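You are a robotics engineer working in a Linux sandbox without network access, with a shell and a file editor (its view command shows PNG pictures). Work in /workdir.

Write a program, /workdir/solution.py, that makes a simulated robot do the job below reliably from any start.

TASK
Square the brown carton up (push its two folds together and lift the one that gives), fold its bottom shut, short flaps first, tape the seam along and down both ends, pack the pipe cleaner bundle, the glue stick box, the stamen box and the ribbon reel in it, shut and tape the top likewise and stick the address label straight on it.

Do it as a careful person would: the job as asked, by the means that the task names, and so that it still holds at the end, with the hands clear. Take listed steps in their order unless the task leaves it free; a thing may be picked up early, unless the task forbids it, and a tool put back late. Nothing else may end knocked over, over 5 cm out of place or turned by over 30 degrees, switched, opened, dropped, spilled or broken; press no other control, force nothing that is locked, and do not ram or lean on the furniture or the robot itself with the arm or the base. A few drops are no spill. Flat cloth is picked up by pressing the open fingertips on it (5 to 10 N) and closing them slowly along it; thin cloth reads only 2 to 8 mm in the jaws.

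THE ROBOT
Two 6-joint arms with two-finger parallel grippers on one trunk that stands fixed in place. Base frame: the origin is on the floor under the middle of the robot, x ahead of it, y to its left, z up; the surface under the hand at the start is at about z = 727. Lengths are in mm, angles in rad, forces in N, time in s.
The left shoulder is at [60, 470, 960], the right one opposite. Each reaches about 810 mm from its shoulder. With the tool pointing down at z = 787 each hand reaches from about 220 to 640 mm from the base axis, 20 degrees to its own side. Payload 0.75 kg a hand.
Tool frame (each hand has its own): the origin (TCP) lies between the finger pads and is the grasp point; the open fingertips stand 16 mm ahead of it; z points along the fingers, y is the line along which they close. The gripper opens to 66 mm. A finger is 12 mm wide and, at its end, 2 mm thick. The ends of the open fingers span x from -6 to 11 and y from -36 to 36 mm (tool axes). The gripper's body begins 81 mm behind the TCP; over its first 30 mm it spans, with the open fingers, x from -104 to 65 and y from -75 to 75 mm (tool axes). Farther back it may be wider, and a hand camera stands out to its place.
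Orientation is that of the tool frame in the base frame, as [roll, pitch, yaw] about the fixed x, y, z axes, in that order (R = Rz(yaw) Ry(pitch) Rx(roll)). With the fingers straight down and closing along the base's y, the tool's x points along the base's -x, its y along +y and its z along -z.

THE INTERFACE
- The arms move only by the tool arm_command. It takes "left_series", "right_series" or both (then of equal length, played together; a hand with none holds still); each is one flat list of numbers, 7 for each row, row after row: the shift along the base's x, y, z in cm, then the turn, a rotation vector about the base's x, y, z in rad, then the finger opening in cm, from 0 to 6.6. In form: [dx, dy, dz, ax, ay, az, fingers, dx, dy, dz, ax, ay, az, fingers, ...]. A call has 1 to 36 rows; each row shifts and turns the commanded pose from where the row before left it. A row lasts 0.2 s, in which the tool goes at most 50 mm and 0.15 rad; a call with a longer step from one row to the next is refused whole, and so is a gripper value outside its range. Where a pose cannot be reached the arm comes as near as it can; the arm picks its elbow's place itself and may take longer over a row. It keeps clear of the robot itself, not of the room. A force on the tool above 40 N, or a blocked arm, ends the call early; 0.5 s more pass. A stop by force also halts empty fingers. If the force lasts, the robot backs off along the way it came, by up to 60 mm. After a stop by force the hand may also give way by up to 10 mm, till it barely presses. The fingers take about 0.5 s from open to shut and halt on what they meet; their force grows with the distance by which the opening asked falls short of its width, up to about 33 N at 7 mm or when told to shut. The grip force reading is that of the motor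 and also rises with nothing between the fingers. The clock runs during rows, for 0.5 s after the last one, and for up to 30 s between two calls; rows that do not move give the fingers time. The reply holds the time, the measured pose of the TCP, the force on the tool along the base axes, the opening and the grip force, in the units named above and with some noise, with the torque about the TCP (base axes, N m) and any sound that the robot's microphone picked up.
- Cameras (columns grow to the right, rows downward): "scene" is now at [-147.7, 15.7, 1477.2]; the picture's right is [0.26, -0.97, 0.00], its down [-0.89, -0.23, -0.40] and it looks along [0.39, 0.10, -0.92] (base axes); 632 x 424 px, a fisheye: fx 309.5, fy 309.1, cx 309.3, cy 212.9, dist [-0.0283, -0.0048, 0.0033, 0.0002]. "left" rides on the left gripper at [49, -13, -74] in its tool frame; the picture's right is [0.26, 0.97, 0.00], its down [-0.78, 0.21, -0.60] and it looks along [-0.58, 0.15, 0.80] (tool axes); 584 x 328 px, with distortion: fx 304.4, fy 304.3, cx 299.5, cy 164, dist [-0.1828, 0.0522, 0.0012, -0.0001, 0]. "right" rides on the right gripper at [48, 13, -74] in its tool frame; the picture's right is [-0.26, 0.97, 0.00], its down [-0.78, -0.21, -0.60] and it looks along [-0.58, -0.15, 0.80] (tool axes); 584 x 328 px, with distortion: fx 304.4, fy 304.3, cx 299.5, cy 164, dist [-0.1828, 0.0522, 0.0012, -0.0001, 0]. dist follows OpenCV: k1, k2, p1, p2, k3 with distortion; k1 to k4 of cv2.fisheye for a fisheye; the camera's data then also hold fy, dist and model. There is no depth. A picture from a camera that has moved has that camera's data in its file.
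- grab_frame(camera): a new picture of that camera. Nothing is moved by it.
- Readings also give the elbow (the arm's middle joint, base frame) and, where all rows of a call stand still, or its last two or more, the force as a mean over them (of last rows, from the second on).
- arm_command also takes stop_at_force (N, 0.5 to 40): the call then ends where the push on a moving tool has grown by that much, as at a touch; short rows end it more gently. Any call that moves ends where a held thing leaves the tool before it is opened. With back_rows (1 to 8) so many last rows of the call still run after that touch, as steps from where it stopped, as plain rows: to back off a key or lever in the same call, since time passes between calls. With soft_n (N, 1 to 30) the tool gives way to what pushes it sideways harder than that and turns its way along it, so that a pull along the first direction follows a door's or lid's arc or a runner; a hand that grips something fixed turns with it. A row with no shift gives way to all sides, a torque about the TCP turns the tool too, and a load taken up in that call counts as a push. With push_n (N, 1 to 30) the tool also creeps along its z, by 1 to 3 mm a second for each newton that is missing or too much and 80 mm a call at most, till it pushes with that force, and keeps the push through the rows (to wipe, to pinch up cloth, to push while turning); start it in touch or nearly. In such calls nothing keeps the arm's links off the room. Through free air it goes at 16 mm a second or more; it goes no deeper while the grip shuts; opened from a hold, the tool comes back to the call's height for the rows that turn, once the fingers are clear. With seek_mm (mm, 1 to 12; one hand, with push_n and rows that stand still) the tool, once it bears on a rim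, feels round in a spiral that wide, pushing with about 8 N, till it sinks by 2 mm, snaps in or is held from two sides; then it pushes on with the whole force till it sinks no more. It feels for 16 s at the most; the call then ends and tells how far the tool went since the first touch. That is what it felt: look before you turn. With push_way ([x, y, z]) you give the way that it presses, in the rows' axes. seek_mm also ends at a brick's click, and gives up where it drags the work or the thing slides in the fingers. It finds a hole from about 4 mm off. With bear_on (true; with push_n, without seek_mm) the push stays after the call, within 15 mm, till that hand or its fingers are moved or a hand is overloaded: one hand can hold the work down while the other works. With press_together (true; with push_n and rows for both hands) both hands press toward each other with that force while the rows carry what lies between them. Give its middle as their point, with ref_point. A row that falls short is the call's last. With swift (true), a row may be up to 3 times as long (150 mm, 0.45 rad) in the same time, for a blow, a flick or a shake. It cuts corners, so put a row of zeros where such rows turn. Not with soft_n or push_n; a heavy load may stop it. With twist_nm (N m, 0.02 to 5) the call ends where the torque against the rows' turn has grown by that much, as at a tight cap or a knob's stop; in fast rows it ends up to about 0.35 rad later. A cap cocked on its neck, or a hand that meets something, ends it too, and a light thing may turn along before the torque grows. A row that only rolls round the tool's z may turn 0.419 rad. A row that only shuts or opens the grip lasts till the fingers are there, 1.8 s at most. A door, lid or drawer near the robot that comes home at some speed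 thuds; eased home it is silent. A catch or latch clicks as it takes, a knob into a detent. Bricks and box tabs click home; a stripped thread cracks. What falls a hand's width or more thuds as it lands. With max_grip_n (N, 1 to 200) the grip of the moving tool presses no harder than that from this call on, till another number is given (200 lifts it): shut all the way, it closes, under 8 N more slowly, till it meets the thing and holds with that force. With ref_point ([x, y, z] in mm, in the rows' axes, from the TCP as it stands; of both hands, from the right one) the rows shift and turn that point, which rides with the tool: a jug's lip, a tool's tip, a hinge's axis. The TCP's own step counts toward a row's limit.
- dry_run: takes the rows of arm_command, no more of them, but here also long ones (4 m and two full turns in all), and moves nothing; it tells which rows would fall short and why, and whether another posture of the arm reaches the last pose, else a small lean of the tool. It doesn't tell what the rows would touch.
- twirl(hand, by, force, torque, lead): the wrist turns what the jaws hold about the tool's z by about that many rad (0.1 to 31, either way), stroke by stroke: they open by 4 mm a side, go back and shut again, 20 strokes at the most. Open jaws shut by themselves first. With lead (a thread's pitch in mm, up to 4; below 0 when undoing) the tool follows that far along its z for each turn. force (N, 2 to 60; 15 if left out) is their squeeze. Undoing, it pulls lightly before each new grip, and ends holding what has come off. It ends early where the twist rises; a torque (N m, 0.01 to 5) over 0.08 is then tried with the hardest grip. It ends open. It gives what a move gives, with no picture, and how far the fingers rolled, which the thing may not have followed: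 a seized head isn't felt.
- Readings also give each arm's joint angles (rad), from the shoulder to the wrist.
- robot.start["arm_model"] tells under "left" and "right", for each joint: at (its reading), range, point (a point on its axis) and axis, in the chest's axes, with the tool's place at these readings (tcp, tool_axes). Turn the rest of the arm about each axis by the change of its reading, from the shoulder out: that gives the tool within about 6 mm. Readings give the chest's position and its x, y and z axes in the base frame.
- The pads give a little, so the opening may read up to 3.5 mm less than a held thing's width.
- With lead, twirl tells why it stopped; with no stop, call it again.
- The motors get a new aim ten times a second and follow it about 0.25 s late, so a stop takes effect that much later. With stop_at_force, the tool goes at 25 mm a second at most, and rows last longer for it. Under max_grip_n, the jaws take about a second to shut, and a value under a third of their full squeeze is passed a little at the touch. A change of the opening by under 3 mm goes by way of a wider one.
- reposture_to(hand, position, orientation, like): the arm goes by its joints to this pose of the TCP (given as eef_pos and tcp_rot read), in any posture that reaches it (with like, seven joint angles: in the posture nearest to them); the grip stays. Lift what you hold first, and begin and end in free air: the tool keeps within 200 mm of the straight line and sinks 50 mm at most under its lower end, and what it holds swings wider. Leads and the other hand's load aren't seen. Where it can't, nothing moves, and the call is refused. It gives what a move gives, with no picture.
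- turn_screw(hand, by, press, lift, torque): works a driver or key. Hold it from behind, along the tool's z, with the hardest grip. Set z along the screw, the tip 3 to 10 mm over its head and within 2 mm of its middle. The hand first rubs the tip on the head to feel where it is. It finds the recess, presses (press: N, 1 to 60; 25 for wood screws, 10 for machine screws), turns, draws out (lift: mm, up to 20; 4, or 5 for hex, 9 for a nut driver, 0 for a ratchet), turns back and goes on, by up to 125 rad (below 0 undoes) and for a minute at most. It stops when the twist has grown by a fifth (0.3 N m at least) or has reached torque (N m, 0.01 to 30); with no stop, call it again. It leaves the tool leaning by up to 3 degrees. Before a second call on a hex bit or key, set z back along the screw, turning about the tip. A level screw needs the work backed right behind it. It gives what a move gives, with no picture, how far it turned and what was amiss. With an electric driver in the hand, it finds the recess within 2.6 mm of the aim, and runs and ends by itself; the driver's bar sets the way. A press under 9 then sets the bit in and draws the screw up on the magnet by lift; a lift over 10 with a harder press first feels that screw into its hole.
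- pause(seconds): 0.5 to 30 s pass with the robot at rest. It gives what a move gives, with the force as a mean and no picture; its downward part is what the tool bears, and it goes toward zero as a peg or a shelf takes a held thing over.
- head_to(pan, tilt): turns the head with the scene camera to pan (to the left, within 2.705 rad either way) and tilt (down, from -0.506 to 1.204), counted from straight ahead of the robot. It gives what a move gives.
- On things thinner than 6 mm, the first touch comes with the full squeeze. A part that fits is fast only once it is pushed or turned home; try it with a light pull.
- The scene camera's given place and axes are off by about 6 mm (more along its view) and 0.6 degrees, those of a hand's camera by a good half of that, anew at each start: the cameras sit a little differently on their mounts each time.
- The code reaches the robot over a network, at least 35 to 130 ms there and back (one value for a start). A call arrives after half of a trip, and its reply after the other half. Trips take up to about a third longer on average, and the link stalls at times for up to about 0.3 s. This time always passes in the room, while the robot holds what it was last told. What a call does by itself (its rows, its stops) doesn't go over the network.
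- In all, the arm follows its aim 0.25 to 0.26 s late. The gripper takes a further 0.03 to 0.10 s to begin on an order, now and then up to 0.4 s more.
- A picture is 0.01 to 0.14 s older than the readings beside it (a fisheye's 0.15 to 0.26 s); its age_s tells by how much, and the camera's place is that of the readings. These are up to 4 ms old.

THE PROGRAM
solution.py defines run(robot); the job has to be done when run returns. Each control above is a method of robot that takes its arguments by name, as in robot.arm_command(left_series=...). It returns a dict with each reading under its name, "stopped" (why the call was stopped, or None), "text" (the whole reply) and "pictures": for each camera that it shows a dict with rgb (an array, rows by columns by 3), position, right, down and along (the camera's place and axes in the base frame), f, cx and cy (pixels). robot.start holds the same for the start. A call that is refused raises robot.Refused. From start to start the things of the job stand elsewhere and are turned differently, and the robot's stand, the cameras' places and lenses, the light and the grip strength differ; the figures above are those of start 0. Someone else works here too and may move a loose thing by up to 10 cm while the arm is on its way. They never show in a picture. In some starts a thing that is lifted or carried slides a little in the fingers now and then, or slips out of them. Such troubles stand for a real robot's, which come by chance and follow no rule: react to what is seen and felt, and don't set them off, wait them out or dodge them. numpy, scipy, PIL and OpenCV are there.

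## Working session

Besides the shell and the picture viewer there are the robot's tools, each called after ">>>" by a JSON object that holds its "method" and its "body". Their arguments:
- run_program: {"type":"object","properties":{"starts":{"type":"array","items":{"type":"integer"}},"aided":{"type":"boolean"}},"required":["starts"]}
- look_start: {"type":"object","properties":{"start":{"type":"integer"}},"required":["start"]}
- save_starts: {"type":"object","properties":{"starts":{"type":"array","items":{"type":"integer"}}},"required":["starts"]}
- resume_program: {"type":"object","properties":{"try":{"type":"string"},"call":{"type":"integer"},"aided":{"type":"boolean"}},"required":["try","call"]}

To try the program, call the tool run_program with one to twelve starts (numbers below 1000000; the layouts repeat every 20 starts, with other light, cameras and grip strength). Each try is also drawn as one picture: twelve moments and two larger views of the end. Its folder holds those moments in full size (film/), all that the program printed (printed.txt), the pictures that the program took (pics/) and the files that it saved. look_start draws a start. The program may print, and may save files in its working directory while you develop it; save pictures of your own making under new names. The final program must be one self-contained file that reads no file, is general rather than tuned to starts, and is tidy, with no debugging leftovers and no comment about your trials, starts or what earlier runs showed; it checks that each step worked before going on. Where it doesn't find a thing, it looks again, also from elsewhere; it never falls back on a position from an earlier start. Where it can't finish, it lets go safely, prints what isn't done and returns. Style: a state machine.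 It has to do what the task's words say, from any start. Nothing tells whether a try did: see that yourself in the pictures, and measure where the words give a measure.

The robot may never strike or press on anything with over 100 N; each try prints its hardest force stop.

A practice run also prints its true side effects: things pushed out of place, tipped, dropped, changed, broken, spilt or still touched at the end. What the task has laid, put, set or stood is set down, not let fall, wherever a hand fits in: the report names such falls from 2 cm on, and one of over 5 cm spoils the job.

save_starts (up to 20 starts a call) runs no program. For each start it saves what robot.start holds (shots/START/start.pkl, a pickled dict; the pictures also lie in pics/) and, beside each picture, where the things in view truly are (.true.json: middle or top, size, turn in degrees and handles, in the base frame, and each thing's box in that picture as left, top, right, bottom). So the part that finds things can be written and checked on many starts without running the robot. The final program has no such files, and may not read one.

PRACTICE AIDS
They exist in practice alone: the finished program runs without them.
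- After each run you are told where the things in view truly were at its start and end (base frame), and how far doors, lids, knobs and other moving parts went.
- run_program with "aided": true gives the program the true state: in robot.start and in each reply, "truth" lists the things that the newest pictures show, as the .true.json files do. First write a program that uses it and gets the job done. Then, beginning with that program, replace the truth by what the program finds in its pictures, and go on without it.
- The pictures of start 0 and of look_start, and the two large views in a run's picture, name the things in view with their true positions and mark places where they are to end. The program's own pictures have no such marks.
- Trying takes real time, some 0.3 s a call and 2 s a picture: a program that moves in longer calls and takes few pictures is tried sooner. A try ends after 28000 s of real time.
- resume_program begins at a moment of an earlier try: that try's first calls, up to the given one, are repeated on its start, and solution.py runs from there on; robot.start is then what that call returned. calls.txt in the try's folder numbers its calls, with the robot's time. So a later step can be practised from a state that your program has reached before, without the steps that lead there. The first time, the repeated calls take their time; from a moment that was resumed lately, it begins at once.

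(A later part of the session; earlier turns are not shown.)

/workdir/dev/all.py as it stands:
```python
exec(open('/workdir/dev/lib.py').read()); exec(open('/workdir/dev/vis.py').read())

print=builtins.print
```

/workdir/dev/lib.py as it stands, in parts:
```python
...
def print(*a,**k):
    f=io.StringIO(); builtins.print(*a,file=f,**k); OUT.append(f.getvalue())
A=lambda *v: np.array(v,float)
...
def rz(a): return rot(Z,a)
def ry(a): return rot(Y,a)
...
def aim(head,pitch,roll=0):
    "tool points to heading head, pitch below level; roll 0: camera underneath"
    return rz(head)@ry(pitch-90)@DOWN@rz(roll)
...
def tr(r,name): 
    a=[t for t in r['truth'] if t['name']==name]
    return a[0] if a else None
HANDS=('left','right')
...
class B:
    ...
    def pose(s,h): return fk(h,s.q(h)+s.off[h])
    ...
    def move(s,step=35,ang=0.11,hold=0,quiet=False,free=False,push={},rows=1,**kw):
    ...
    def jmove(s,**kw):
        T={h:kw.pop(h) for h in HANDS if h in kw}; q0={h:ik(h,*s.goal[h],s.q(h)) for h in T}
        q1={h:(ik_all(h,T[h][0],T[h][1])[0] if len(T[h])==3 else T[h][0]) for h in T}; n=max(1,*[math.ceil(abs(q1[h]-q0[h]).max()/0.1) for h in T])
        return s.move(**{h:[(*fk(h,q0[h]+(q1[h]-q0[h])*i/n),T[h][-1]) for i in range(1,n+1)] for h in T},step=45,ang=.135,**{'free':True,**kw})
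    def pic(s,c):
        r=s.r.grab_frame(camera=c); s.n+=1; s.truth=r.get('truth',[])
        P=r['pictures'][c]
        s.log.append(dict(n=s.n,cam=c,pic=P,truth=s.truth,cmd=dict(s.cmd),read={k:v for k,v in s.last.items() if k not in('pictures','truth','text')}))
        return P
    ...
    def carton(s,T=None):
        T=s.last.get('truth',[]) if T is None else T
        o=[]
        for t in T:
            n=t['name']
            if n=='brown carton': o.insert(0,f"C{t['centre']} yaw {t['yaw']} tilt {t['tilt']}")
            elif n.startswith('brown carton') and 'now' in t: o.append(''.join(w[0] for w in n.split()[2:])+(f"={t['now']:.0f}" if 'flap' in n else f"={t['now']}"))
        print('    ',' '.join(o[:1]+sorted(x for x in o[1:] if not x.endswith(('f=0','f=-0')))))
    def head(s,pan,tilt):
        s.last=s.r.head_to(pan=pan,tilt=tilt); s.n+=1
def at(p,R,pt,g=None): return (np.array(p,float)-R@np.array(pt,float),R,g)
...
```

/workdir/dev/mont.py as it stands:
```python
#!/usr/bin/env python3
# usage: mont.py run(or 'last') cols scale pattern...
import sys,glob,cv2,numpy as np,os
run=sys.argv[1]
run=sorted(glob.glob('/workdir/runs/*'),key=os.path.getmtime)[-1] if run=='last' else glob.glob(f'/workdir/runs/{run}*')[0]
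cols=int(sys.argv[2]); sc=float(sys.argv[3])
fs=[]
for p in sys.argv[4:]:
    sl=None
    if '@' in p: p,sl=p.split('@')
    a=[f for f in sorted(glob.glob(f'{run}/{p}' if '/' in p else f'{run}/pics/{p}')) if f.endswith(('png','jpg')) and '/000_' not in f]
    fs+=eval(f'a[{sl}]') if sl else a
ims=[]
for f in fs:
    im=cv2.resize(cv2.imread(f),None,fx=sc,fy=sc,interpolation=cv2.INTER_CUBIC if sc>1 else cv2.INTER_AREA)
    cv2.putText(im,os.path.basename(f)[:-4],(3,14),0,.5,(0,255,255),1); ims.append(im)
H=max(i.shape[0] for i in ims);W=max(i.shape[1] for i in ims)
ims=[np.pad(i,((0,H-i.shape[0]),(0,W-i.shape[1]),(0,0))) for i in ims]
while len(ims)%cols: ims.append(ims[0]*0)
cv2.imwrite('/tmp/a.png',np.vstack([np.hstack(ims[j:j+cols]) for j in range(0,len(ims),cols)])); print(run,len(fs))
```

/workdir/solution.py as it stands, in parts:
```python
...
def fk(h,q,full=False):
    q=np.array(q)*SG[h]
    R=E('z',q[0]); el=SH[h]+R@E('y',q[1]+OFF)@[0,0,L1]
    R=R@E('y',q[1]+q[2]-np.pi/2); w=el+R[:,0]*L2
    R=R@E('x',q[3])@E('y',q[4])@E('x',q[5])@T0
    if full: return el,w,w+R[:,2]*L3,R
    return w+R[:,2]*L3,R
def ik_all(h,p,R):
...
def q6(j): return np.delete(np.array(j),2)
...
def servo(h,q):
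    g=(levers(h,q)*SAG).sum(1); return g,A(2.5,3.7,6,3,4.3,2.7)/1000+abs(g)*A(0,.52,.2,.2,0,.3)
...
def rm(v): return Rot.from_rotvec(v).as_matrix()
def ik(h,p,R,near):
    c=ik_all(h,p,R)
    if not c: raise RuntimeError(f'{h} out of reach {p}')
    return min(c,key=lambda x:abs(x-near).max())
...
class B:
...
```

```bash
cd /workdir && dev/pr; python3 dev/mont.py last 3 0.8 '*'
```

```text
#3 5s r [ 431.5 -182.   756.2] e [-1.5 -2.   1.2] [-0.4  0.3  0.9] F [-5 -4 14] w 65.9
#4 6s r [ 418.  -182.   756.1] e [ 5.  -2.   1.1] [ 0.1 -0.3 -0.6] F [5 3 3] w 65.9
     C[419.0, -104.0, 729.0] yaw -87.0 tilt 0 bw=178.0 lw=2.0
#5 7s r [ 398.4 -183.1  756.4] e [ 5.4 -3.1  1.4] [-0.1 -0.5 -0.7] F [6 3 3] w 65.9
     C[407.0, -101.0, 729.0] yaw -89.0 tilt 0 bw=178.0 lw=2.0
#6 8s r [ 391.1 -179.5  803.1] e [-1.9  0.5 -2.9] [-0.2  0.2  0.3] F [-1 -1 -2] w 66.1
#9 18s l [400.7  20.8 743. ] e [-0.3 -1.5  0.5] [-0.2  0.   0. ] F [-2  2  2] w 0.0
#9 18s r [ 409.8 -373.   748.6] e [-0.9  0.2 -0.2] [ 0.2  0.4 -0. ] F [-3  0  2] w 0.0
#10 19s l [402.8  14.8 742.3] e [ 1.6  0.4 -0.1] [-0.1 -0.2  0.1] F [-3  3  1] w 0.0
#10 19s r [ 411.4 -365.   748.9] e [ 0.8  0.2 -0. ] [ 0.2 -0.1  0.1] F [-3 -1  2] w 0.0
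     C[406.0, -101.0, 729.0] yaw -89.0 tilt 0 bw=178.0 lw=2.0
#11 20s l [401.1  13.1 742.5] e [-0.  -1.3  0. ] [ 0.1 -0.2 -0.4] F [-2 14  3] w 0.0
#11 20s r [ 409.5 -363.2  749.1] e [-1.1  2.1  0.2] [ 0.3  0.6 -0.1] F [ -2 -12   1] w 0.0
     C[406.0, -101.0, 729.0] yaw -89.0 tilt 0 bw=178.0 lw=2.0
#14 22s l [401.6  13.4 742.4] e [ 0.4 -0.9 -0.1] [ 0.2 -0.3 -0.4] F [-2 14  3] w 0.0
#14 22s r [ 409.8 -363.   757.7] e [-0.8  2.   0.8] [0.6 0.6 0.2] F [  2 -12  -4] w 0.0
     C[406.0, -101.0, 729.0] yaw -89.0 tilt 0 bw=175.2 lw=4.8 rw=4.8
#15 24s l [401.   13.  741.6] e [-0.2 -1.4 -0.9] [ 0.1 -0.3 -0.3] F [-2 17  2] w 0.0
#15 24s r [ 409.1 -362.8  766.3] e [-1.5  1.6  1.4] [0.4 0.9 0.4] F [  3 -15  -2] w 0.0
     C[406.0, -102.0, 729.0] yaw -89.0 tilt 0 bw=172.1 lw=7.9 rw=7.9
#16 25s l [400.8  12.8 741.7] e [-0.4 -1.6 -0.8] [ 0.1 -0.3 -0.5] F [-2 20  4] w 0.0
#16 25s r [ 408.8 -362.2  773.2] e [-1.8  1.4  2.3] [0.5 0.8 0.3] F [  4 -18  -2] w 0.0
     C[406.0, -102.0, 729.0] yaw -89.0 tilt 0 bw=169.3 lw=10.7 rw=10.7
#17 26s l [400.9  11.9 741.6] e [-0.2 -2.5 -0.9] [-0.1 -0.3 -0.6] F [-2  9  1] w 0.0
#17 26s r [ 409.8 -356.4  795.9] e [-0.6 -0.2  0.9] [0.3 0.3 0.1] F [ 4 -9 -2] w 0.0
     C[406.0, -103.0, 729.0] yaw -88.0 tilt 0 bw=160.4 lw=19.6 rw=19.6
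#18 28s l [400.5  11.6 741.6] e [-0.7 -2.7 -0.9] [ 0.1 -0.1 -0.4] F [-2  9  4] w 0.0
#18 28s r [ 410.7 -337.9  830.2] e [ 0.6 -1.4  1.6] [0.1 0.2 0.2] F [ 0 -8 -1] w 0.0
     C[406.0, -103.0, 729.0] yaw -88.0 tilt 0 bw=145.4 lw=34.6 rw=34.6
#19 30s l [400.6  12.4 741.4] e [-0.6 -2.  -1.1] [ 0.1  0.1 -0.3] F [-3  8  4] w 0.0
#19 30s r [ 411.6 -312.1  858.2] e [ 2.  -3.   2.7] [ 0.1 -0.  -0.2] F [-2 -6  1] w 0.0
     C[407.0, -103.0, 729.0] yaw -88.0 tilt 0 bw=130.4 lw=49.6 rw=49.6
#20 31s l [400.6  12.4 741.4] e [-0.6 -2.  -1.1] [ 0.2 -0.  -0.5] F [-4  8  5] w 0.0
#20 31s r [ 413.3 -279.4  879.9] e [ 4.3 -3.7  6.6] [ 0.3 -0.8 -0.5] F [-2 -6  5] w 0.0
     C[409.0, -103.0, 729.0] yaw -87.0 tilt 0 bw=114.7 lw=65.3 rw=65.3
#22 33s l [403.8  14.2 741. ] e [ 2.6 -0.1 -1.4] [0.1 0.1 0. ] F [-1  3  2] w 0.0
#22 33s r [ 411.8 -313.7  857.3] e [ 2.1 -1.8  1. ] [-0.  -0.1 -0.2] F [ 1 -1  2] w 0.0
     C[410.0, -101.0, 730.0] yaw -89.0 tilt 0 bw=132.3 lw=47.7 rw=47.7
Traceback (most recent call last):
  File "solution.py", line 155, in run
    try: main(b)
         ~~~~^^^
  File "solution.py", line 191, in main
    b.move(right=arc(th,135,3.5),step=8); b.carton()
    ~~~~~~^^^^^^^^^^^^^^^^^^^^^^^^^^^^^^
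  File "solution.py", line 107, in move
    if margin(c-s.off[h])<0.03 or abs(c-q[h]).max()>1.2: raise RuntimeError(f'{h} limit at {P[0]} {np.degrees(c)} from {np.degrees(q[h])}')
                                                         ^^^^^^^^^^^^^^^^^^^^^^^^^^^^^^^^^^^^^^^^^^^^^^^^^^^^^^^^^^^^^^^^^^^^^^^^^^^^^^^^^^
RuntimeError: right limit at [ 408.6 -249.1  874.1] [ 19.9  15.  112.7  36.3  48.6 175.3] from [ 18.9  14.9 113.4  36.5  48.6 174. ]
/workdir/runs/013_start16 3
```

```bash
cd /workdir
cat > dev/e2.py <<'E'
def main(b):
    b.grip={h:0 for h in HANDS}
    t=tr(b.last,'brown carton'); yaw=t['yaw']+90; M=rz(yaw); o=np.array(t['centre'])+M@Y*105; o[2]=0; V=M@Y
    P=lambda y,z:o+M@A(0,y,z)
    RR=aim(90+yaw,62,-60)
    TR=(0,0,16)
    def arc(th,r,o=0):
        a=math.radians(th); return at(P(-210-r*math.cos(a)-o*math.sin(a),730.5+r*math.sin(a)-o*math.cos(a)),RR,TR,0)
    for th in(45,35,25,15,30,50,70,90,100,110,90,70,50,30):
        b.move(right=arc(th,140,5),step=12,quiet=th<100); print(th,end=''); b.carton()
        if th==110: b.pic('scene');b.pic('right');b.pic('left')
    b.last=b.r.pause(seconds=10); b.carton()
E
cat dev/lib.py dev/e2.py > solution.py
```

```text
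(no output)
```

>>> {"method": "resume_program", "body": {"try": "013_start16", "call": 22, "aided": true}}

```text
start 16: the program ran to its end; ended at 33 s after 0 calls; force stops 0; side effects: post carton right is still touched; post carton back is still touched; post carton left is still touched; picture: runs/014_start16/film.png
truly, at the start (base frame, mm): brown carton middle [433.0, -105.0, 729.0], turned -90.0 degrees; pipe cleaner bundle middle [383.0, 82.0, 737.0], turned 0.0 degrees; brown carton inside top [388.0, -105.0, 805.0], turned -90.0 degrees; glue stick box middle [363.0, 155.0, 734.0], turned -2.0 degrees; stamen box middle [376.0, 247.0, 739.0], turned -163.0 degrees; ribbon reel middle [488.0, 140.0, 737.0], turned 92.0 degrees; address label middle [556.0, 145.0, 800.0], turned -90.0 degrees; brown carton front bottom flap middle [344.0, -105.0, 729.0], turned to 0.0 degrees (shut 90.0, open 0.0); brown carton back bottom flap middle [344.0, -255.0, 738.0], turned to 0.0 degrees (shut 90.0, open 0.0); brown carton left bottom flap middle [348.0, -75.0, 735.0], turned to 0.0 degrees (shut 90.0, open 0.0); brown carton back wall middle [433.0, -255.0, 738.0], turned to 178.0 degrees (shut 90.0, open 0.0); brown carton left wall middle [433.0, -75.0, 735.0], turned to 2.0 degrees (shut 90.0, open 0.0); brown carton front top flap middle [522.0, -105.0, 729.0], turned to 0.0 degrees (shut 90.0, open 0.0); brown carton back top flap middle [522.0, -255.0, 738.0], turned to 0.0 degrees (shut 90.0, open 0.0); brown carton left top flap middle [518.0, -75.0, 735.0], turned to 0.0 degrees (shut 90.0, open 0.0); label feeder middle [594.0, 145.0, 762.0], turned -90.0 degrees
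truly, at the end (base frame, mm): brown carton middle [410.0, -101.0, 730.0], turned -89.0 degrees; pipe cleaner bundle middle [383.0, 82.0, 737.0], turned 0.0 degrees; brown carton inside top [366.0, -102.0, 807.0], turned -89.0 degrees; glue stick box middle [363.0, 155.0, 734.0], turned -2.0 degrees; stamen box middle [376.0, 247.0, 739.0], turned -163.0 degrees; ribbon reel middle [488.0, 140.0, 737.0], turned 92.0 degrees; address label middle [556.0, 145.0, 800.0], turned -90.0 degrees; brown carton left wall middle [409.0, -45.0, 788.0], turned to 47.7 degrees (shut 90.0, open 0.0); brown carton right wall middle [414.0, -258.0, 787.0], turned to 47.7 degrees (shut 90.0, open 0.0); brown carton left bottom flap middle [324.0, -47.0, 788.0], turned to 0.0 degrees (shut 90.0, open 0.0); brown carton back wall middle [413.0, -201.0, 845.0], turned to 132.3 degrees (shut 90.0, open 0.0); brown carton left top flap middle [494.0, -43.0, 788.0], turned to 0.0 degrees (shut 90.0, open 0.0); brown carton right bottom flap middle [329.0, -260.0, 787.0], turned to -0.0 degrees (shut 90.0, open 0.0); brown carton back bottom flap middle [324.0, -203.0, 845.0], turned to 0.0 degrees (shut 90.0, open 0.0); brown carton front bottom flap middle [321.0, -103.0, 730.0], turned to 0.1 degrees (shut 90.0, open 0.0); brown carton back top flap middle [502.0, -199.0, 845.0], turned to 0.0 degrees (shut 90.0, open 0.0)
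truly, parts that move: brown carton front bottom flap turns from 90 (shut) to 0 (open) degrees: 0 at the start, 0 to 0.1 on the way, 0.1 at the end; brown carton back bottom flap turns from 90 (shut) to 0 (open) degrees: 0 at the start, 0 to 0 on the way, 0 at the end; brown carton left bottom flap turns from 90 (shut) to 0 (open) degrees: 0 at the start, 0 to 0 on the way, 0 at the end; brown carton back wall turns from 90 (shut) to 0 (open) degrees: 178 at the start, 114.7 to 178 on the way, 132.3 at the end; brown carton left wall turns from 90 (shut) to 0 (open) degrees: 2 at the start, 2 to 65.3 on the way, 47.7 at the end; brown carton front top flap turns from 90 (shut) to 0 (open) degrees: 0 at the start, 0 to 0.1 on the way, 0.1 at the end; brown carton back top flap turns from 90 (shut) to 0 (open) degrees: 0 at the start, 0 to 0 on the way, 0 at the end; brown carton left top flap turns from 90 (shut) to 0 (open) degrees: 0 at the start, 0 to 0 on the way, 0 at the end
```

```bash
cd /workdir && dev/pr; python3 dev/mont.py last 3 0.8 '*'
```

```text
Traceback (most recent call last):
  File "solution.py", line 155, in run
    try: main(b)
         ~~~~^^^
  File "solution.py", line 169, in main
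    b.move(right=arc(th,140,5),step=12,quiet=th<100); print(th,end=''); b.carton()
    ~~~~~~^^^^^^^^^^^^^^^^^^^^^^^^^^^^^^^^^^^^^^^^^^
  File "solution.py", line 107, in move
    if margin(c-s.off[h])<0.03 or abs(c-q[h]).max()>1.2: raise RuntimeError(f'{h} limit at {P[0]} {np.degrees(c)} from {np.degrees(q[h])}')
                                                         ^^^^^^^^^^^^^^^^^^^^^^^^^^^^^^^^^^^^^^^^^^^^^^^^^^^^^^^^^^^^^^^^^^^^^^^^^^^^^^^^^^
RuntimeError: right limit at [ 412.6 -314.6  850.4] [  9.9  16.  117.1  38.   48.9 175. ] from [ 10.   15.5 117.1  37.7  49.2 169.6]Traceback (most recent call last):
  File "/workdir/dev/mont.py", line 17, in <module>
    H=max(i.shape[0] for i in ims);W=max(i.shape[1] for i in ims)
ValueError: max() iterable argument is empty
```

```bash
cd /workdir && sed -i 's/62,-60/62,-120/' dev/e2.py && cat dev/lib.py dev/e2.py > solution.py
```

```text
(no output)
```

>>> {"method": "resume_program", "body": {"try": "013_start16", "call": 22, "aided": true}}

```text
start 16: the program ran to its end; ended at 63 s after 18 calls; force stops 2, the hardest at 47 N; side effects: post carton back is still touched; picture: runs/015_start16/film.png
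truly, at the start (base frame, mm): brown carton middle [433.0, -105.0, 729.0], turned -90.0 degrees; pipe cleaner bundle middle [383.0, 82.0, 737.0], turned 0.0 degrees; brown carton inside top [388.0, -105.0, 805.0], turned -90.0 degrees; glue stick box middle [363.0, 155.0, 734.0], turned -2.0 degrees; stamen box middle [376.0, 247.0, 739.0], turned -163.0 degrees; ribbon reel middle [488.0, 140.0, 737.0], turned 92.0 degrees; address label middle [556.0, 145.0, 800.0], turned -90.0 degrees; brown carton front bottom flap middle [344.0, -105.0, 729.0], turned to 0.0 degrees (shut 90.0, open 0.0); brown carton back bottom flap middle [344.0, -255.0, 738.0], turned to 0.0 degrees (shut 90.0, open 0.0); brown carton left bottom flap middle [348.0, -75.0, 735.0], turned to 0.0 degrees (shut 90.0, open 0.0); brown carton back wall middle [433.0, -255.0, 738.0], turned to 178.0 degrees (shut 90.0, open 0.0); brown carton left wall middle [433.0, -75.0, 735.0], turned to 2.0 degrees (shut 90.0, open 0.0); brown carton front top flap middle [522.0, -105.0, 729.0], turned to 0.0 degrees (shut 90.0, open 0.0); brown carton back top flap middle [522.0, -255.0, 738.0], turned to 0.0 degrees (shut 90.0, open 0.0); brown carton left top flap middle [518.0, -75.0, 735.0], turned to 0.0 degrees (shut 90.0, open 0.0); label feeder middle [594.0, 145.0, 762.0], turned -90.0 degrees
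truly, at the end (base frame, mm): brown carton middle [419.0, -202.0, 729.0], turned -86.0 degrees; pipe cleaner bundle middle [383.0, 82.0, 737.0], turned 0.0 degrees; glue stick box middle [363.0, 155.0, 734.0], turned -2.0 degrees; stamen box middle [376.0, 247.0, 739.0], turned -163.0 degrees; address label middle [556.0, 145.0, 800.0], turned -90.0 degrees; brown carton back wall middle [417.0, -166.0, 878.0], turned to 76.3 degrees (shut 90.0, open 0.0); brown carton right wall middle [426.0, -291.0, 804.0], turned to 103.7 degrees (shut 90.0, open 0.0); brown carton left wall middle [410.0, -78.0, 803.0], turned to 103.7 degrees (shut 90.0, open 0.0); brown carton back bottom flap middle [328.0, -173.0, 878.0], turned to 0.0 degrees (shut 90.0, open 0.0); brown carton right bottom flap middle [342.0, -297.0, 804.0], turned to -0.0 degrees (shut 90.0, open 0.0); brown carton back top flap middle [505.0, -160.0, 878.0], turned to 0.0 degrees (shut 90.0, open 0.0); brown carton left bottom flap middle [325.0, -84.0, 803.0], turned to -0.0 degrees (shut 90.0, open 0.0); brown carton left top flap middle [495.0, -71.0, 803.0], turned to -0.0 degrees (shut 90.0, open 0.0); brown carton right top flap middle [511.0, -284.0, 804.0], turned to -0.0 degrees (shut 90.0, open 0.0); brown carton front bottom flap middle [331.0, -209.0, 729.0], turned to 0.3 degrees (shut 90.0, open 0.0); brown carton front top flap middle [508.0, -195.0, 729.0], turned to 1.0 degrees (shut 90.0, open 0.0)
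truly, parts that move: brown carton front bottom flap turns from 90 (shut) to 0 (open) degrees: 0 at the start, 0 to 0.3 on the way, 0.3 at the end; brown carton back bottom flap turns from 90 (shut) to 0 (open) degrees: 0 at the start, 0 to 0 on the way, 0 at the end; brown carton left bottom flap turns from 90 (shut) to 0 (open) degrees: 0 at the start, 0 to 0 on the way, -0 at the end; brown carton back wall turns from 90 (shut) to 0 (open) degrees: 178 at the start, 52.5 to 178 on the way, 76.3 at the end; brown carton left wall turns from 90 (shut) to 0 (open) degrees: 2 at the start, 2 to 127.5 on the way, 103.7 at the end; brown carton front top flap turns from 90 (shut) to 0 (open) degrees: 0 at the start, 0 to 1.7 on the way, 1 at the end; brown carton back top flap turns from 90 (shut) to 0 (open) degrees: 0 at the start, 0 to 0 on the way, 0 at the end; brown carton left top flap turns from 90 (shut) to 0 (open) degrees: 0 at the start, 0 to 0 on the way, -0 at the end
```

```bash
cd /workdir && dev/pr; python3 dev/mont.py last 3 0.8 '*'
```

```text
45     C[415.0, -97.0, 729.0] yaw -89.0 tilt 0 bw=141.1 lw=38.9 rw=38.9
35     C[416.0, -96.0, 729.0] yaw -89.0 tilt 0 bw=150.4 lw=29.6 rw=29.6
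25     C[416.0, -95.0, 729.0] yaw -90.0 tilt 0 bw=159.8 lw=20.2 rw=20.2
15     C[416.0, -95.0, 729.0] yaw -90.0 tilt 0 bw=169.2 lw=10.8 rw=10.8
30     C[415.0, -95.0, 729.0] yaw -90.0 tilt 0 bw=156.0 lw=24.0 rw=24.0
50     C[415.0, -95.0, 729.0] yaw -89.0 tilt 0 bw=137.0 lw=43.0 rw=43.0
70     C[417.0, -96.0, 729.0] yaw -89.0 tilt 0 bw=116.0 lw=64.0 rw=64.0
90     C[417.0, -96.0, 730.0] yaw -88.0 tilt 1 bw=96.2 ftf=1 lw=83.8 rw=83.8
#9 45s r [ 437.  -226.9  893.4] e [ 25.4 -32.8  10.1] [ 0.3 -1.7 -4.5] F [ -7 -20  21] w 0.0
100     C[424.0, -100.0, 730.0] yaw -84.0 tilt 1 bw=94.0 ftf=2 lw=86.0 rw=86.0
#10 46s r [ 424.3 -182.8  876.4] e [ 13.1 -12.5  -1.5] [-0.2 -0.5 -2.1] F [ 1 -1  2] w 0.0
110     C[432.0, -171.0, 737.0] yaw -84.0 tilt 4 bw=52.5 ftf=1 lw=127.5 rw=127.5
90     C[419.0, -201.0, 729.0] yaw -86.0 tilt 0 bw=63.8 ftf=1 lw=116.2 rw=116.2
70     C[419.0, -202.0, 729.0] yaw -86.0 tilt 0 bw=75.7 ftf=1 lw=104.3 rw=104.3
   TEXT ['stopped in row 4 (right hand): the force on the tool passed its limit at 44 N (the readings are from after the stop); the commanded pose is now the measured one']
50     C[419.0, -202.0, 729.0] yaw -86.0 tilt 0 bw=76.1 ftf=1 lw=103.9 rw=103.9
   TEXT ['stopped in row 7 (right hand): the force on the tool passed its limit at 47 N (the readings are from after the stop); the commanded pose is now the measured one']
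30     C[419.0, -202.0, 729.0] yaw -86.0 tilt 0 bw=76.4 ftf=1 lw=103.6 rw=103.6
     C[419.0, -202.0, 729.0] yaw -86.0 tilt 0 bw=76.3 ftf=1 lw=103.7 rw=103.7
/workdir/runs/015_start16 3
```

```bash
cd /workdir && tail -3 runs/015_start16/calls.txt | cut -c1-100; cat > dev/e2.py <<'E'
def main(b):
    b.grip={h:0 for h in HANDS}
    b.pic('scene'); b.pic('left')
    p,R=b.pose('right'); print(p)
    b.move(right=(p+A(0,0,60),R,0)); b.carton()
    for i in range(3): b.last=b.r.pause(seconds=4); b.carton()
    b.pic('scene')
E
cat dev/lib.py dev/e2.py > solution.py
```

```text
38 50.8 s arm_command
39 52.6 s arm_command
40 63.2 s pause
```

>>> {"method": "resume_program", "body": {"try": "015_start16", "call": 40, "aided": true}}

```text
start 16: the program ran to its end; ended at 78 s after 7 calls; force stops 2, the hardest at 47 N; side effects: none; picture: runs/016_start16/film.png
truly, at the start (base frame, mm): brown carton middle [433.0, -105.0, 729.0], turned -90.0 degrees; pipe cleaner bundle middle [383.0, 82.0, 737.0], turned 0.0 degrees; brown carton inside top [388.0, -105.0, 805.0], turned -90.0 degrees; glue stick box middle [363.0, 155.0, 734.0], turned -2.0 degrees; stamen box middle [376.0, 247.0, 739.0], turned -163.0 degrees; ribbon reel middle [488.0, 140.0, 737.0], turned 92.0 degrees; address label middle [556.0, 145.0, 800.0], turned -90.0 degrees; brown carton front bottom flap middle [344.0, -105.0, 729.0], turned to 0.0 degrees (shut 90.0, open 0.0); brown carton back bottom flap middle [344.0, -255.0, 738.0], turned to 0.0 degrees (shut 90.0, open 0.0); brown carton left bottom flap middle [348.0, -75.0, 735.0], turned to 0.0 degrees (shut 90.0, open 0.0); brown carton back wall middle [433.0, -255.0, 738.0], turned to 178.0 degrees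 (shut 90.0, open 0.0); brown carton left wall middle [433.0, -75.0, 735.0], turned to 2.0 degrees (shut 90.0, open 0.0); brown carton front top flap middle [522.0, -105.0, 729.0], turned to 0.0 degrees (shut 90.0, open 0.0); brown carton back top flap middle [522.0, -255.0, 738.0], turned to 0.0 degrees (shut 90.0, open 0.0); brown carton left top flap middle [518.0, -75.0, 735.0], turned to 0.0 degrees (shut 90.0, open 0.0); label feeder middle [594.0, 145.0, 762.0], turned -90.0 degrees
truly, at the end (base frame, mm): brown carton middle [419.0, -202.0, 729.0], turned -86.0 degrees; pipe cleaner bundle middle [383.0, 82.0, 737.0], turned 0.0 degrees; glue stick box middle [363.0, 155.0, 734.0], turned -2.0 degrees; stamen box middle [376.0, 247.0, 739.0], turned -163.0 degrees; address label middle [556.0, 145.0, 800.0], turned -90.0 degrees; brown carton back wall middle [424.0, -264.0, 869.0], turned to 114.7 degrees (shut 90.0, open 0.0); brown carton back bottom flap middle [336.0, -271.0, 869.0], turned to 0.0 degrees (shut 90.0, open 0.0); brown carton back top flap middle [513.0, -257.0, 869.0], turned to 0.0 degrees (shut 90.0, open 0.0); brown carton left wall middle [414.0, -126.0, 800.0], turned to 65.3 degrees (shut 90.0, open 0.0); brown carton left bottom flap middle [329.0, -133.0, 800.0], turned to -0.0 degrees (shut 90.0, open 0.0); brown carton left top flap middle [498.0, -120.0, 800.0], turned to -0.0 degrees (shut 90.0, open 0.0); brown carton right bottom flap middle [345.0, -346.0, 798.0], turned to -0.0 degrees (shut 90.0, open 0.0); brown carton front bottom flap middle [331.0, -208.0, 729.0], turned to 0.3 degrees (shut 90.0, open 0.0); brown carton front top flap middle [508.0, -195.0, 729.0], turned to 1.0 degrees (shut 90.0, open 0.0);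 label feeder middle [594.0, 145.0, 762.0], turned -90.0 degrees; blue tape gun middle [462.0, -511.0, 754.0], turned 10.0 degrees
truly, parts that move: brown carton front bottom flap turns from 90 (shut) to 0 (open) degrees: 0 at the start, 0 to 0.3 on the way, 0.3 at the end; brown carton back bottom flap turns from 90 (shut) to 0 (open) degrees: 0 at the start, 0 to 0 on the way, 0 at the end; brown carton left bottom flap turns from 90 (shut) to 0 (open) degrees: 0 at the start, 0 to 0 on the way, -0 at the end; brown carton back wall turns from 90 (shut) to 0 (open) degrees: 178 at the start, 52.5 to 178 on the way, 114.7 at the end; brown carton left wall turns from 90 (shut) to 0 (open) degrees: 2 at the start, 2 to 127.5 on the way, 65.3 at the end; brown carton front top flap turns from 90 (shut) to 0 (open) degrees: 0 at the start, 0 to 1.7 on the way, 1 at the end; brown carton back top flap turns from 90 (shut) to 0 (open) degrees: 0 at the start, 0 to 0 on the way, 0 at the end; brown carton left top flap turns from 90 (shut) to 0 (open) degrees: 0 at the start, 0 to 0 on the way, -0 at the end
```

```bash
cd /workdir && dev/pr; python3 dev/mont.py last 3 0.8 '*'
```

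```text
[ 411.4 -246.1  894.4]
#3 64s r [ 410.  -247.2  951.3] e [-1.5 -1.1 -3.2] [-0.4  0.5  0.1] F [ 1  0 -3] w 0.0
     C[419.0, -202.0, 729.0] yaw -86.0 tilt 0 bw=113.4 ftf=1 lw=66.6 rw=66.6
     C[419.0, -202.0, 729.0] yaw -86.0 tilt 0 bw=114.7 ftf=1 lw=65.3 rw=65.3
     C[419.0, -202.0, 729.0] yaw -86.0 tilt 0 bw=114.7 ftf=1 lw=65.3 rw=65.3
     C[419.0, -202.0, 729.0] yaw -86.0 tilt 0 bw=114.7 ftf=1 lw=65.3 rw=65.3
/workdir/runs/016_start16 3
```

```bash
cd /workdir
cat > dev/mock.py <<'E'
import sys
src=open('/workdir/solution.py').read(); G={}; exec(src,G); globals().update({k:v for k,v in G.items() if k!='print'})
import json,glob
class Mock:
    def __init__(s,run=None):
        s.start=pickle.load(open('/workdir/shots/16/start.pkl','rb'))
        s.T=json.load(open('/workdir/shots/16/pics/000_scene.true.json'))['things']; s.pics=s.start['pictures']
        if run:
            L=pickle.load(open(glob.glob(f'/workdir/runs/{run}*')[0]+'/log.pkl','rb'))[-1]; s.start=dict(L['read']); s.T=L['truth']
        s.start['truth']=s.T; s.st=dict(s.start); s.st.update(text='',stopped=None)
        s.c={h:fk(h,q6(s.st[h+'_joint angles'])) for h in HANDS}
    def arm_command(s,**k):
        for h in HANDS:
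            for r in np.reshape(k.get(h+'_series',[]),(-1,7)):
                p,R=s.c[h]; s.c[h]=(p+r[:3]*10,rm(r[3:6])@R); q=ik(h,*s.c[h],q6(s.st[h+'_joint angles']))
                s.st[h+'_joint angles']=np.insert(q+servo(h,q)[0],2,0); s.st[h+'_grip_width']=r[6]*10
            if h+'_series' in k and V: print(h,np.degrees(q).round())
        return dict(s.st)
    def pause(s,**k): return dict(s.st)
    head_to=pause
    def grab_frame(s,camera): return dict(pictures=s.pics,truth=s.T)
V='-v' in sys.argv; a=[x for x in sys.argv[1:] if x!='-v']
G['MOCK']=True; G['ang']=lambda b:20
G['main'](B(Mock(*a))); print('mock ok')
E
cat > /tmp/k.py <<'E'
exec(open('/workdir/dev/all.py').read())
for h,hd,y in(('left',-90,-10),('right',90,-225)):
  for roll in range(-180,181,45):
    R=aim(hd,0,roll); print(h,roll,[np.degrees(q).round() for q in ik_all(h,at([400,y,860],R,(0,0,16))[0],R)])
E
python3 /tmp/k.py
```

```text
left -180 [array([ 38.,  49.,  98., 123.,  70.,  27.]), array([  38.,   49.,   98.,  -57.,  -70., -153.])]
left -135 [array([ 38.,  49.,  98., 123.,  70., -18.]), array([ 38.,  49.,  98., -57., -70., 162.])]
left -90 [array([ 38.,  49.,  98., 123.,  70., -63.]), array([ 38.,  49.,  98., -57., -70., 117.])]
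left -45 [array([  38.,   49.,   98.,  123.,   70., -108.]), array([ 38.,  49.,  98., -57., -70.,  72.])]
left 0 [array([  38.,   49.,   98.,  123.,   70., -153.]), array([ 38.,  49.,  98., -57., -70.,  27.])]
left 45 [array([ 38.,  49.,  98., 123.,  70., 162.]), array([ 38.,  49.,  98., -57., -70., -18.])]
left 90 [array([ 38.,  49.,  98., 123.,  70., 117.]), array([ 38.,  49.,  98., -57., -70., -63.])]
left 135 [array([ 38.,  49.,  98., 123.,  70.,  72.]), array([  38.,   49.,   98.,  -57.,  -70., -108.])]
left 180 [array([ 38.,  49.,  98., 123.,  70.,  27.]), array([  38.,   49.,   98.,  -57.,  -70., -153.])]
right -180 [array([  5.,  42., 119.,  95.,  88.,  19.]), array([   5.,   42.,  119.,  -85.,  -88., -161.])]
right -135 [array([  5.,  42., 119.,  95.,  88.,  64.]), array([   5.,   42.,  119.,  -85.,  -88., -116.])]
right -90 [array([  5.,  42., 119.,  95.,  88., 109.]), array([  5.,  42., 119., -85., -88., -71.])]
right -45 [array([  5.,  42., 119.,  95.,  88., 154.]), array([  5.,  42., 119., -85., -88., -26.])]
right 0 [array([   5.,   42.,  119.,   95.,   88., -161.]), array([  5.,  42., 119., -85., -88.,  19.])]
right 45 [array([   5.,   42.,  119.,   95.,   88., -116.]), array([  5.,  42., 119., -85., -88.,  64.])]
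right 90 [array([  5.,  42., 119.,  95.,  88., -71.]), array([  5.,  42., 119., -85., -88., 109.])]
right 135 [array([  5.,  42., 119.,  95.,  88., -26.]), array([  5.,  42., 119., -85., -88., 154.])]
right 180 [array([  5.,  42., 119.,  95.,  88.,  19.]), array([   5.,   42.,  119.,  -85.,  -88., -161.])]
```

```bash
cd /workdir && cat >> dev/lib.py <<'E'
TIP=(0,0,16)
def ang(b):
    return np.median([t['now'] if 'back' not in t['name'] else 180-t['now'] for t in b.last['truth'] if t['name'].endswith('wall')])
E
cat > dev/e1.py <<'E'
def main(b):
    b.head(-0.2,0.9)
    t=tr(b.last,'brown carton'); yaw=t['yaw']+90; M=rz(yaw); o=np.array(t['centre'])+M@Y*105; o[2]=0; V=M@Y
    P=lambda y,z,x=0:o+M@A(x,y,z)
    RL=aim(-75+yaw,55,-90); RR=aim(90+yaw,62,90)
    TL=(0,2*np.sign(RL[2,1]),16); TR=(0,2*np.sign(RR[2,1]),16); zl,zr=730.5,735.7
    b.jmove(left=at(P(8,775),RL,TL,0),right=at(P(-368,775),RR,TR,0),quiet=True)
    b.move(left=at(P(8,745),RL,TL,0),right=at(P(-368,750),RR,TR,0),free=True,quiet=True)
    b.move(left=[at(P(y,zl),RL,TL,0) for y in(8,0)],right=[at(P(y,zr),RR,TR,0) for y in(-368,-360)],step=5,quiet=True)
    b.move(left=(None,None,0),right=(None,None,0),push={'left':-8*V,'right':8*V},rows=5,quiet=True)
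    b.move(right=at(P(-359,zr+16),RR,TR,0),step=2,quiet=True); b.carton()
    if ang(b)<6: return
    def arc(th,r,o=0):
        a=math.radians(th); return at(P(-210-r*math.cos(a)-o*math.sin(a),730.5+r*math.sin(a)-o*math.cos(a)),RR,TR,0)
    b.move(left=(None,None,0),right=[arc(20,150),arc(35,148)],step=8,push={'left':-3*V,'right':3*V},quiet=True)
    b.move(left=(None,None,0),right=[arc(50,144,2),arc(65,140,3)],step=8,push={'left':0*V,'right':0*V}); b.carton()
    b.move(left=[at(P(10,770),RL,TL,0),at(P(150,870),RL,TL,66)],quiet=True); b.carton()
    for th in(80,95,110,125,135):
        b.move(right=arc(th,140-(th-65)/6,3.5),step=8); print(th,end=''); b.carton()
    for th in(120,105,90,70,50):
        b.move(right=arc(th,128,3.5),step=8,quiet=True); print(th,end=''); b.carton()
    t=tr(b.last,'brown carton'); yaw=t['yaw']+90; M=rz(yaw); o=np.array(t['centre'])+M@Y*105; o[2]=0; V=M@Y
    def both(c,phi,gap,yw):
        M=rz(yw); Q=M@ry(phi)
        return dict(left=at(c+Q@A(-15,106+gap,33),Q@aim(-90,0,-90),TIP,66),right=at(c+Q@A(-15,-106-gap,33),Q@aim(90,0,90),TIP,66))
    def seq(L): return {h:[d[h] for d in L] for h in HANDS}
    c=P(-105,804)
    b.jmove(**both(c+Z*20,0,70,yaw),quiet=True); b.move(**both(c,0,30,yaw),free=True); b.carton()
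    b.move(**both(c,0,2,yaw),step=6); b.carton()
    b.move(**both(c,0,0,yaw),push={'left':-4*V,'right':4*V},rows=4); b.carton(); b.pic('scene')
    W=A(385,-110,853.5)
    b.move(**both(c+Z*90,0,0,yaw),step=20); b.carton()
    b.move(**seq([both((c+Z*90)*(1-k)+k*(W+Z*40),90*k,0,yaw*(1-k)) for k in np.linspace(0,1,16)[1:]]),step=20); b.carton()
    b.move(**both(W,90,0,0),step=6); b.carton()
    b.move(**both(W,90,0,0),push={'left':0*V,'right':0*V},rows=4,quiet=True)
    b.move(**both(W,90,60,0),step=10,quiet=True); b.carton()
    b.pic('scene');b.pic('right');b.pic('left')
    for t in b.last['truth']:
        if 'carton' in t['name']: print({k:v for k,v in t.items() if k in('name','centre','pivot','axis','now','yaw','tilt','top')})
E
cat dev/lib.py dev/e1.py > solution.py; python3 dev/mock.py
```

```text
mock ok
```

>>> {"method": "run_program", "body": {"starts": [16], "aided": true}}

```text
start 16: the program ran to its end; ended at 52 s after 32 calls; force stops 0; side effects: none; picture: runs/017_start16/film.png
truly, at the start (base frame, mm): brown carton middle [433.0, -105.0, 729.0], turned -90.0 degrees; pipe cleaner bundle middle [383.0, 82.0, 737.0], turned 0.0 degrees; brown carton inside top [388.0, -105.0, 805.0], turned -90.0 degrees; glue stick box middle [363.0, 155.0, 734.0], turned -2.0 degrees; stamen box middle [376.0, 247.0, 739.0], turned -163.0 degrees; ribbon reel middle [488.0, 140.0, 737.0], turned 92.0 degrees; address label middle [556.0, 145.0, 800.0], turned -90.0 degrees; brown carton front bottom flap middle [344.0, -105.0, 729.0], turned to 0.0 degrees (shut 90.0, open 0.0); brown carton back bottom flap middle [344.0, -255.0, 738.0], turned to 0.0 degrees (shut 90.0, open 0.0); brown carton left bottom flap middle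 [348.0, -75.0, 735.0], turned to 0.0 degrees (shut 90.0, open 0.0); brown carton back wall middle [433.0, -255.0, 738.0], turned to 178.0 degrees (shut 90.0, open 0.0); brown carton left wall middle [433.0, -75.0, 735.0], turned to 2.0 degrees (shut 90.0, open 0.0); brown carton front top flap middle [522.0, -105.0, 729.0], turned to 0.0 degrees (shut 90.0, open 0.0); brown carton back top flap middle [522.0, -255.0, 738.0], turned to 0.0 degrees (shut 90.0, open 0.0); brown carton left top flap middle [518.0, -75.0, 735.0], turned to 0.0 degrees (shut 90.0, open 0.0); label feeder middle [594.0, 145.0, 762.0], turned -90.0 degrees
truly, at the end (base frame, mm): brown carton middle [425.0, -17.0, 742.0], turned -90.0 degrees; pipe cleaner bundle middle [383.0, 82.0, 737.0], turned 0.0 degrees; brown carton inside top [380.0, -27.0, 818.0], turned -90.0 degrees; glue stick box middle [363.0, 155.0, 734.0], turned -2.0 degrees; stamen box middle [376.0, 247.0, 739.0], turned -163.0 degrees; ribbon reel middle [488.0, 140.0, 737.0], turned 92.0 degrees; address label middle [556.0, 145.0, 800.0], turned -90.0 degrees; brown carton left wall middle [425.0, 13.0, 767.0], turned to 13.5 degrees (shut 90.0, open 0.0); brown carton left bottom flap middle [340.0, 12.0, 767.0], turned to 0.0 degrees (shut 90.0, open 0.0); brown carton left top flap middle [509.0, 13.0, 767.0], turned to 0.0 degrees (shut 90.0, open 0.0); brown carton right wall middle [426.0, -196.0, 737.0], turned to 13.5 degrees (shut 90.0, open 0.0); brown carton back wall middle [426.0, -167.0, 762.0], turned to 166.5 degrees (shut 90.0, open 0.0); brown carton front bottom flap middle [336.0, -18.0, 742.0], turned to 0.2 degrees (shut 90.0, open 0.0); brown carton right bottom flap middle [341.0, -197.0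, 738.0], turned to 1.1 degrees (shut 90.0, open 0.0); brown carton front top flap middle [514.0, -17.0, 742.0], turned to 0.5 degrees (shut 90.0, open 0.0); brown carton back bottom flap middle [337.0, -167.0, 762.0], turned to -0.2 degrees (shut 90.0, open 0.0)
truly, parts that move: brown carton front bottom flap turns from 90 (shut) to 0 (open) degrees: 0 at the start, 0 to 0.2 on the way, 0.2 at the end; brown carton back bottom flap turns from 90 (shut) to 0 (open) degrees: 0 at the start, -0.2 to 0 on the way, -0.2 at the end; brown carton left bottom flap turns from 90 (shut) to 0 (open) degrees: 0 at the start, 0 to 0 on the way, 0 at the end; brown carton back wall turns from 90 (shut) to 0 (open) degrees: 178 at the start, 121.9 to 178 on the way, 166.5 at the end; brown carton left wall turns from 90 (shut) to 0 (open) degrees: 2 at the start, 2 to 58.1 on the way, 13.5 at the end; brown carton front top flap turns from 90 (shut) to 0 (open) degrees: 0 at the start, 0 to 0.5 on the way, 0.5 at the end; brown carton back top flap turns from 90 (shut) to 0 (open) degrees: 0 at the start, 0 to 0 on the way, 0 at the end; brown carton left top flap turns from 90 (shut) to 0 (open) degrees: 0 at the start, 0 to 0 on the way, 0 at the end
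```

```bash
cd /workdir && dev/pr; python3 dev/mont.py last 2 1 '*'
```

```text
     C[432.0, -106.0, 729.0] yaw -90.0 tilt 0 bw=172.5 lw=7.5
#8 16s l [435.   15.6 741.3] e [ 4.8  5.1 -1.2] [ 0.4 -0.1  0.2] F [-1  5  3] w 0.0
#8 16s r [ 437.3 -292.8  870.9] e [  4.3 -11.6   1.6] [-0.1  0.  -1.1] F [ 1 -4  2] w 0.0
     C[437.0, -101.0, 729.0] yaw -89.0 tilt 0 bw=121.9 lw=58.1
     C[424.0, -18.0, 742.0] yaw -89.0 tilt 7 bw=161.3 lw=18.7
#10 20s r [ 431.9 -248.   878.8] e [-1.1 -1.4  0.3] [0.1 0.2 0. ] F [-4 -1  1] w 0.0
80     C[424.0, -18.0, 742.0] yaw -89.0 tilt 7 bw=161.3 lw=18.7
#11 21s r [ 432.1 -211.6  878.8] e [-0.9 -0.6  0.3] [0.2 0.3 0.1] F [-5 -2  1] w 0.0
95     C[424.0, -18.0, 742.0] yaw -89.0 tilt 7 bw=161.3 lw=18.7
#12 23s r [ 431.9 -178.4  869.8] e [-1.1 -1.2  0.4] [0.1 0.1 0.1] F [-5 -2  1] w 0.0
110     C[424.0, -18.0, 742.0] yaw -89.0 tilt 7 bw=161.3 lw=18.7
#13 24s r [ 432.5 -149.3  852.6] e [-0.5 -1.7  0.4] [ 0.1  0.1 -0.3] F [-5 -2  0] w 0.0
125     C[424.0, -18.0, 742.0] yaw -89.0 tilt 7 bw=161.3 lw=18.7
#14 25s r [ 432.9 -132.8  837.3] e [-0.1 -1.8  0.4] [ 0.   0.1 -0.3] F [-4 -3  2] w 0.0
135     C[424.0, -18.0, 742.0] yaw -89.0 tilt 7 bw=161.3 lw=18.7
120     C[424.0, -18.0, 742.0] yaw -89.0 tilt 7 bw=161.3 lw=18.7
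105     C[424.0, -18.0, 742.0] yaw -89.0 tilt 7 bw=161.3 lw=18.7
90     C[424.0, -18.0, 742.0] yaw -89.0 tilt 7 bw=161.3 lw=18.7
70     C[424.0, -18.0, 742.0] yaw -89.0 tilt 7 bw=161.3 lw=18.7
50     C[424.0, -18.0, 742.0] yaw -89.0 tilt 7 bw=161.3 lw=18.7
#21 38s l [404.1 132.7 837. ] e [-2.3 -1.   0. ] [ 0.   0.1 -0.3] F [-2  0  2] w 65.7
#21 38s r [ 410.3 -170.1  837.5] e [-1.4  0.2  0.5] [-0.2 -0.   0.2] F [-3 -2  4] w 66.1
     C[424.0, -18.0, 742.0] yaw -90.0 tilt 7 bw=163.6 lw=16.4
#22 40s l [407.4 105.8 837.1] e [0.6 0.1 0.1] [-0.2 -0.1  0.2] F [-3  2  2] w 65.7
#22 40s r [ 411.2 -142.3  837.2] e [ 0.  -0.   0.2] [ 0.1  0.1 -0. ] F [-4 -1  3] w 66.1
     C[425.0, -17.0, 742.0] yaw -90.0 tilt 7 bw=165.3 lw=14.7
#23 41s l [398.2  92.6 838.2] e [ -8.6 -11.1   1.2] [-0.5 -0.2 -1.4] F [-2  2  3] w 65.7
#23 41s r [ 402.4 -128.5  836.4] e [-8.7 11.7 -0.6] [0.2 0.  1.4] F [-3 -2  3] w 66.1
     C[425.0, -17.0, 742.0] yaw -90.0 tilt 7 bw=166.4 lw=13.6
#25 43s l [396.9  93.1 925.1] e [-10.  -10.6  -1.9] [-0.1  0.2 -1.5] F [ 4 -1 -4] w 65.7
#25 43s r [ 401.2 -128.   925.3] e [-10.   12.2  -1.7] [ 0.5 -0.1  1.5] F [ 4  2 -4] w 66.1
     C[425.0, -17.0, 742.0] yaw -90.0 tilt 7 bw=166.5 lw=13.5 rbf=1
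#26 46s l [404.5   1.7 909.6] e [-13.5 -10.3   1.1] [ 0.1 -0.3 -2. ] F [-4  3  3] w 65.7
#26 46s r [ 411.8 -220.5  909.2] e [-6.2 11.5  0.7] [ 0.  -0.5  1.7] F [2 0 2] w 66.1
     C[425.0, -17.0, 742.0] yaw -90.0 tilt 7 bw=166.5 lw=13.5 rbf=1
#27 48s l [403.9   0.8 870.9] e [-14.1 -11.2   2.4] [ 0.2  0.  -2. ] F [-3  2  3] w 65.7
#27 48s r [ 411.  -220.4  869.4] e [-7.  11.6  0.9] [ 0.  -0.1  2.1] F [-4  0  3] w 66.1
     C[425.0, -17.0, 742.0] yaw -90.0 tilt 7 bw=166.5 lw=13.5 rbf=1
     C[425.0, -17.0, 742.0] yaw -90.0 tilt 7 bw=166.5 lw=13.5 rbf=1
{'name': 'brown carton', 'centre': [425.0, -17.0, 742.0], 'yaw': -90.0, 'tilt': 7}
{'name': 'brown carton inside', 'top': [380.0, -27.0, 818.0], 'yaw': -90.0}
{'name': 'brown carton left wall', 'centre': [425.0, 13.0, 767.0], 'axis': [-1.0, -0.01, 0.0], 'pivot': [425.0, -62.0, 774.0], 'now': 13.5}
{'name': 'brown carton left bottom flap', 'centre': [340.0, 12.0, 767.0], 'axis': [0.01, -0.99, 0.11], 'pivot': [378.0, 12.0, 767.0], 'now': 0.0}
{'name': 'brown carton left top flap', 'centre': [509.0, 13.0, 767.0], 'axis': [-0.01, 0.99, -0.11], 'pivot': [471.0, 13.0, 767.0], 'now': 0.0}
{'name': 'brown carton back wall', 'centre': [426.0, -167.0, 762.0], 'axis': [-1.0, -0.01, 0.0], 'pivot': [426.0, -270.0, 747.0], 'now': 166.5}
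{'name': 'brown carton front bottom flap', 'centre': [336.0, -18.0, 742.0], 'axis': [-0.01, 0.99, 0.12], 'pivot': [374.0, -17.0, 742.0], 'now': 0.2}
{'name': 'brown carton right bottom flap', 'centre': [341.0, -197.0, 738.0], 'axis': [-0.01, 0.99, -0.11], 'pivot': [379.0, -196.0, 737.0], 'now': 1.1}
{'name': 'brown carton front top flap', 'centre': [514.0, -17.0, 742.0], 'axis': [0.01, -0.99, -0.12], 'pivot': [475.0, -17.0, 742.0], 'now': 0.5}
{'name': 'brown carton back bottom flap', 'centre': [337.0, -167.0, 762.0], 'axis': [0.01, -0.99, -0.12], 'pivot': [375.0, -167.0, 762.0], 'now': -0.2}
{'name': 'brown carton back top flap', 'centre': [514.0, -166.0, 762.0], 'axis': [-0.01, 0.99, 0.12], 'pivot': [476.0, -166.0, 762.0], 'now': 0.0}
/workdir/runs/017_start16 4
```

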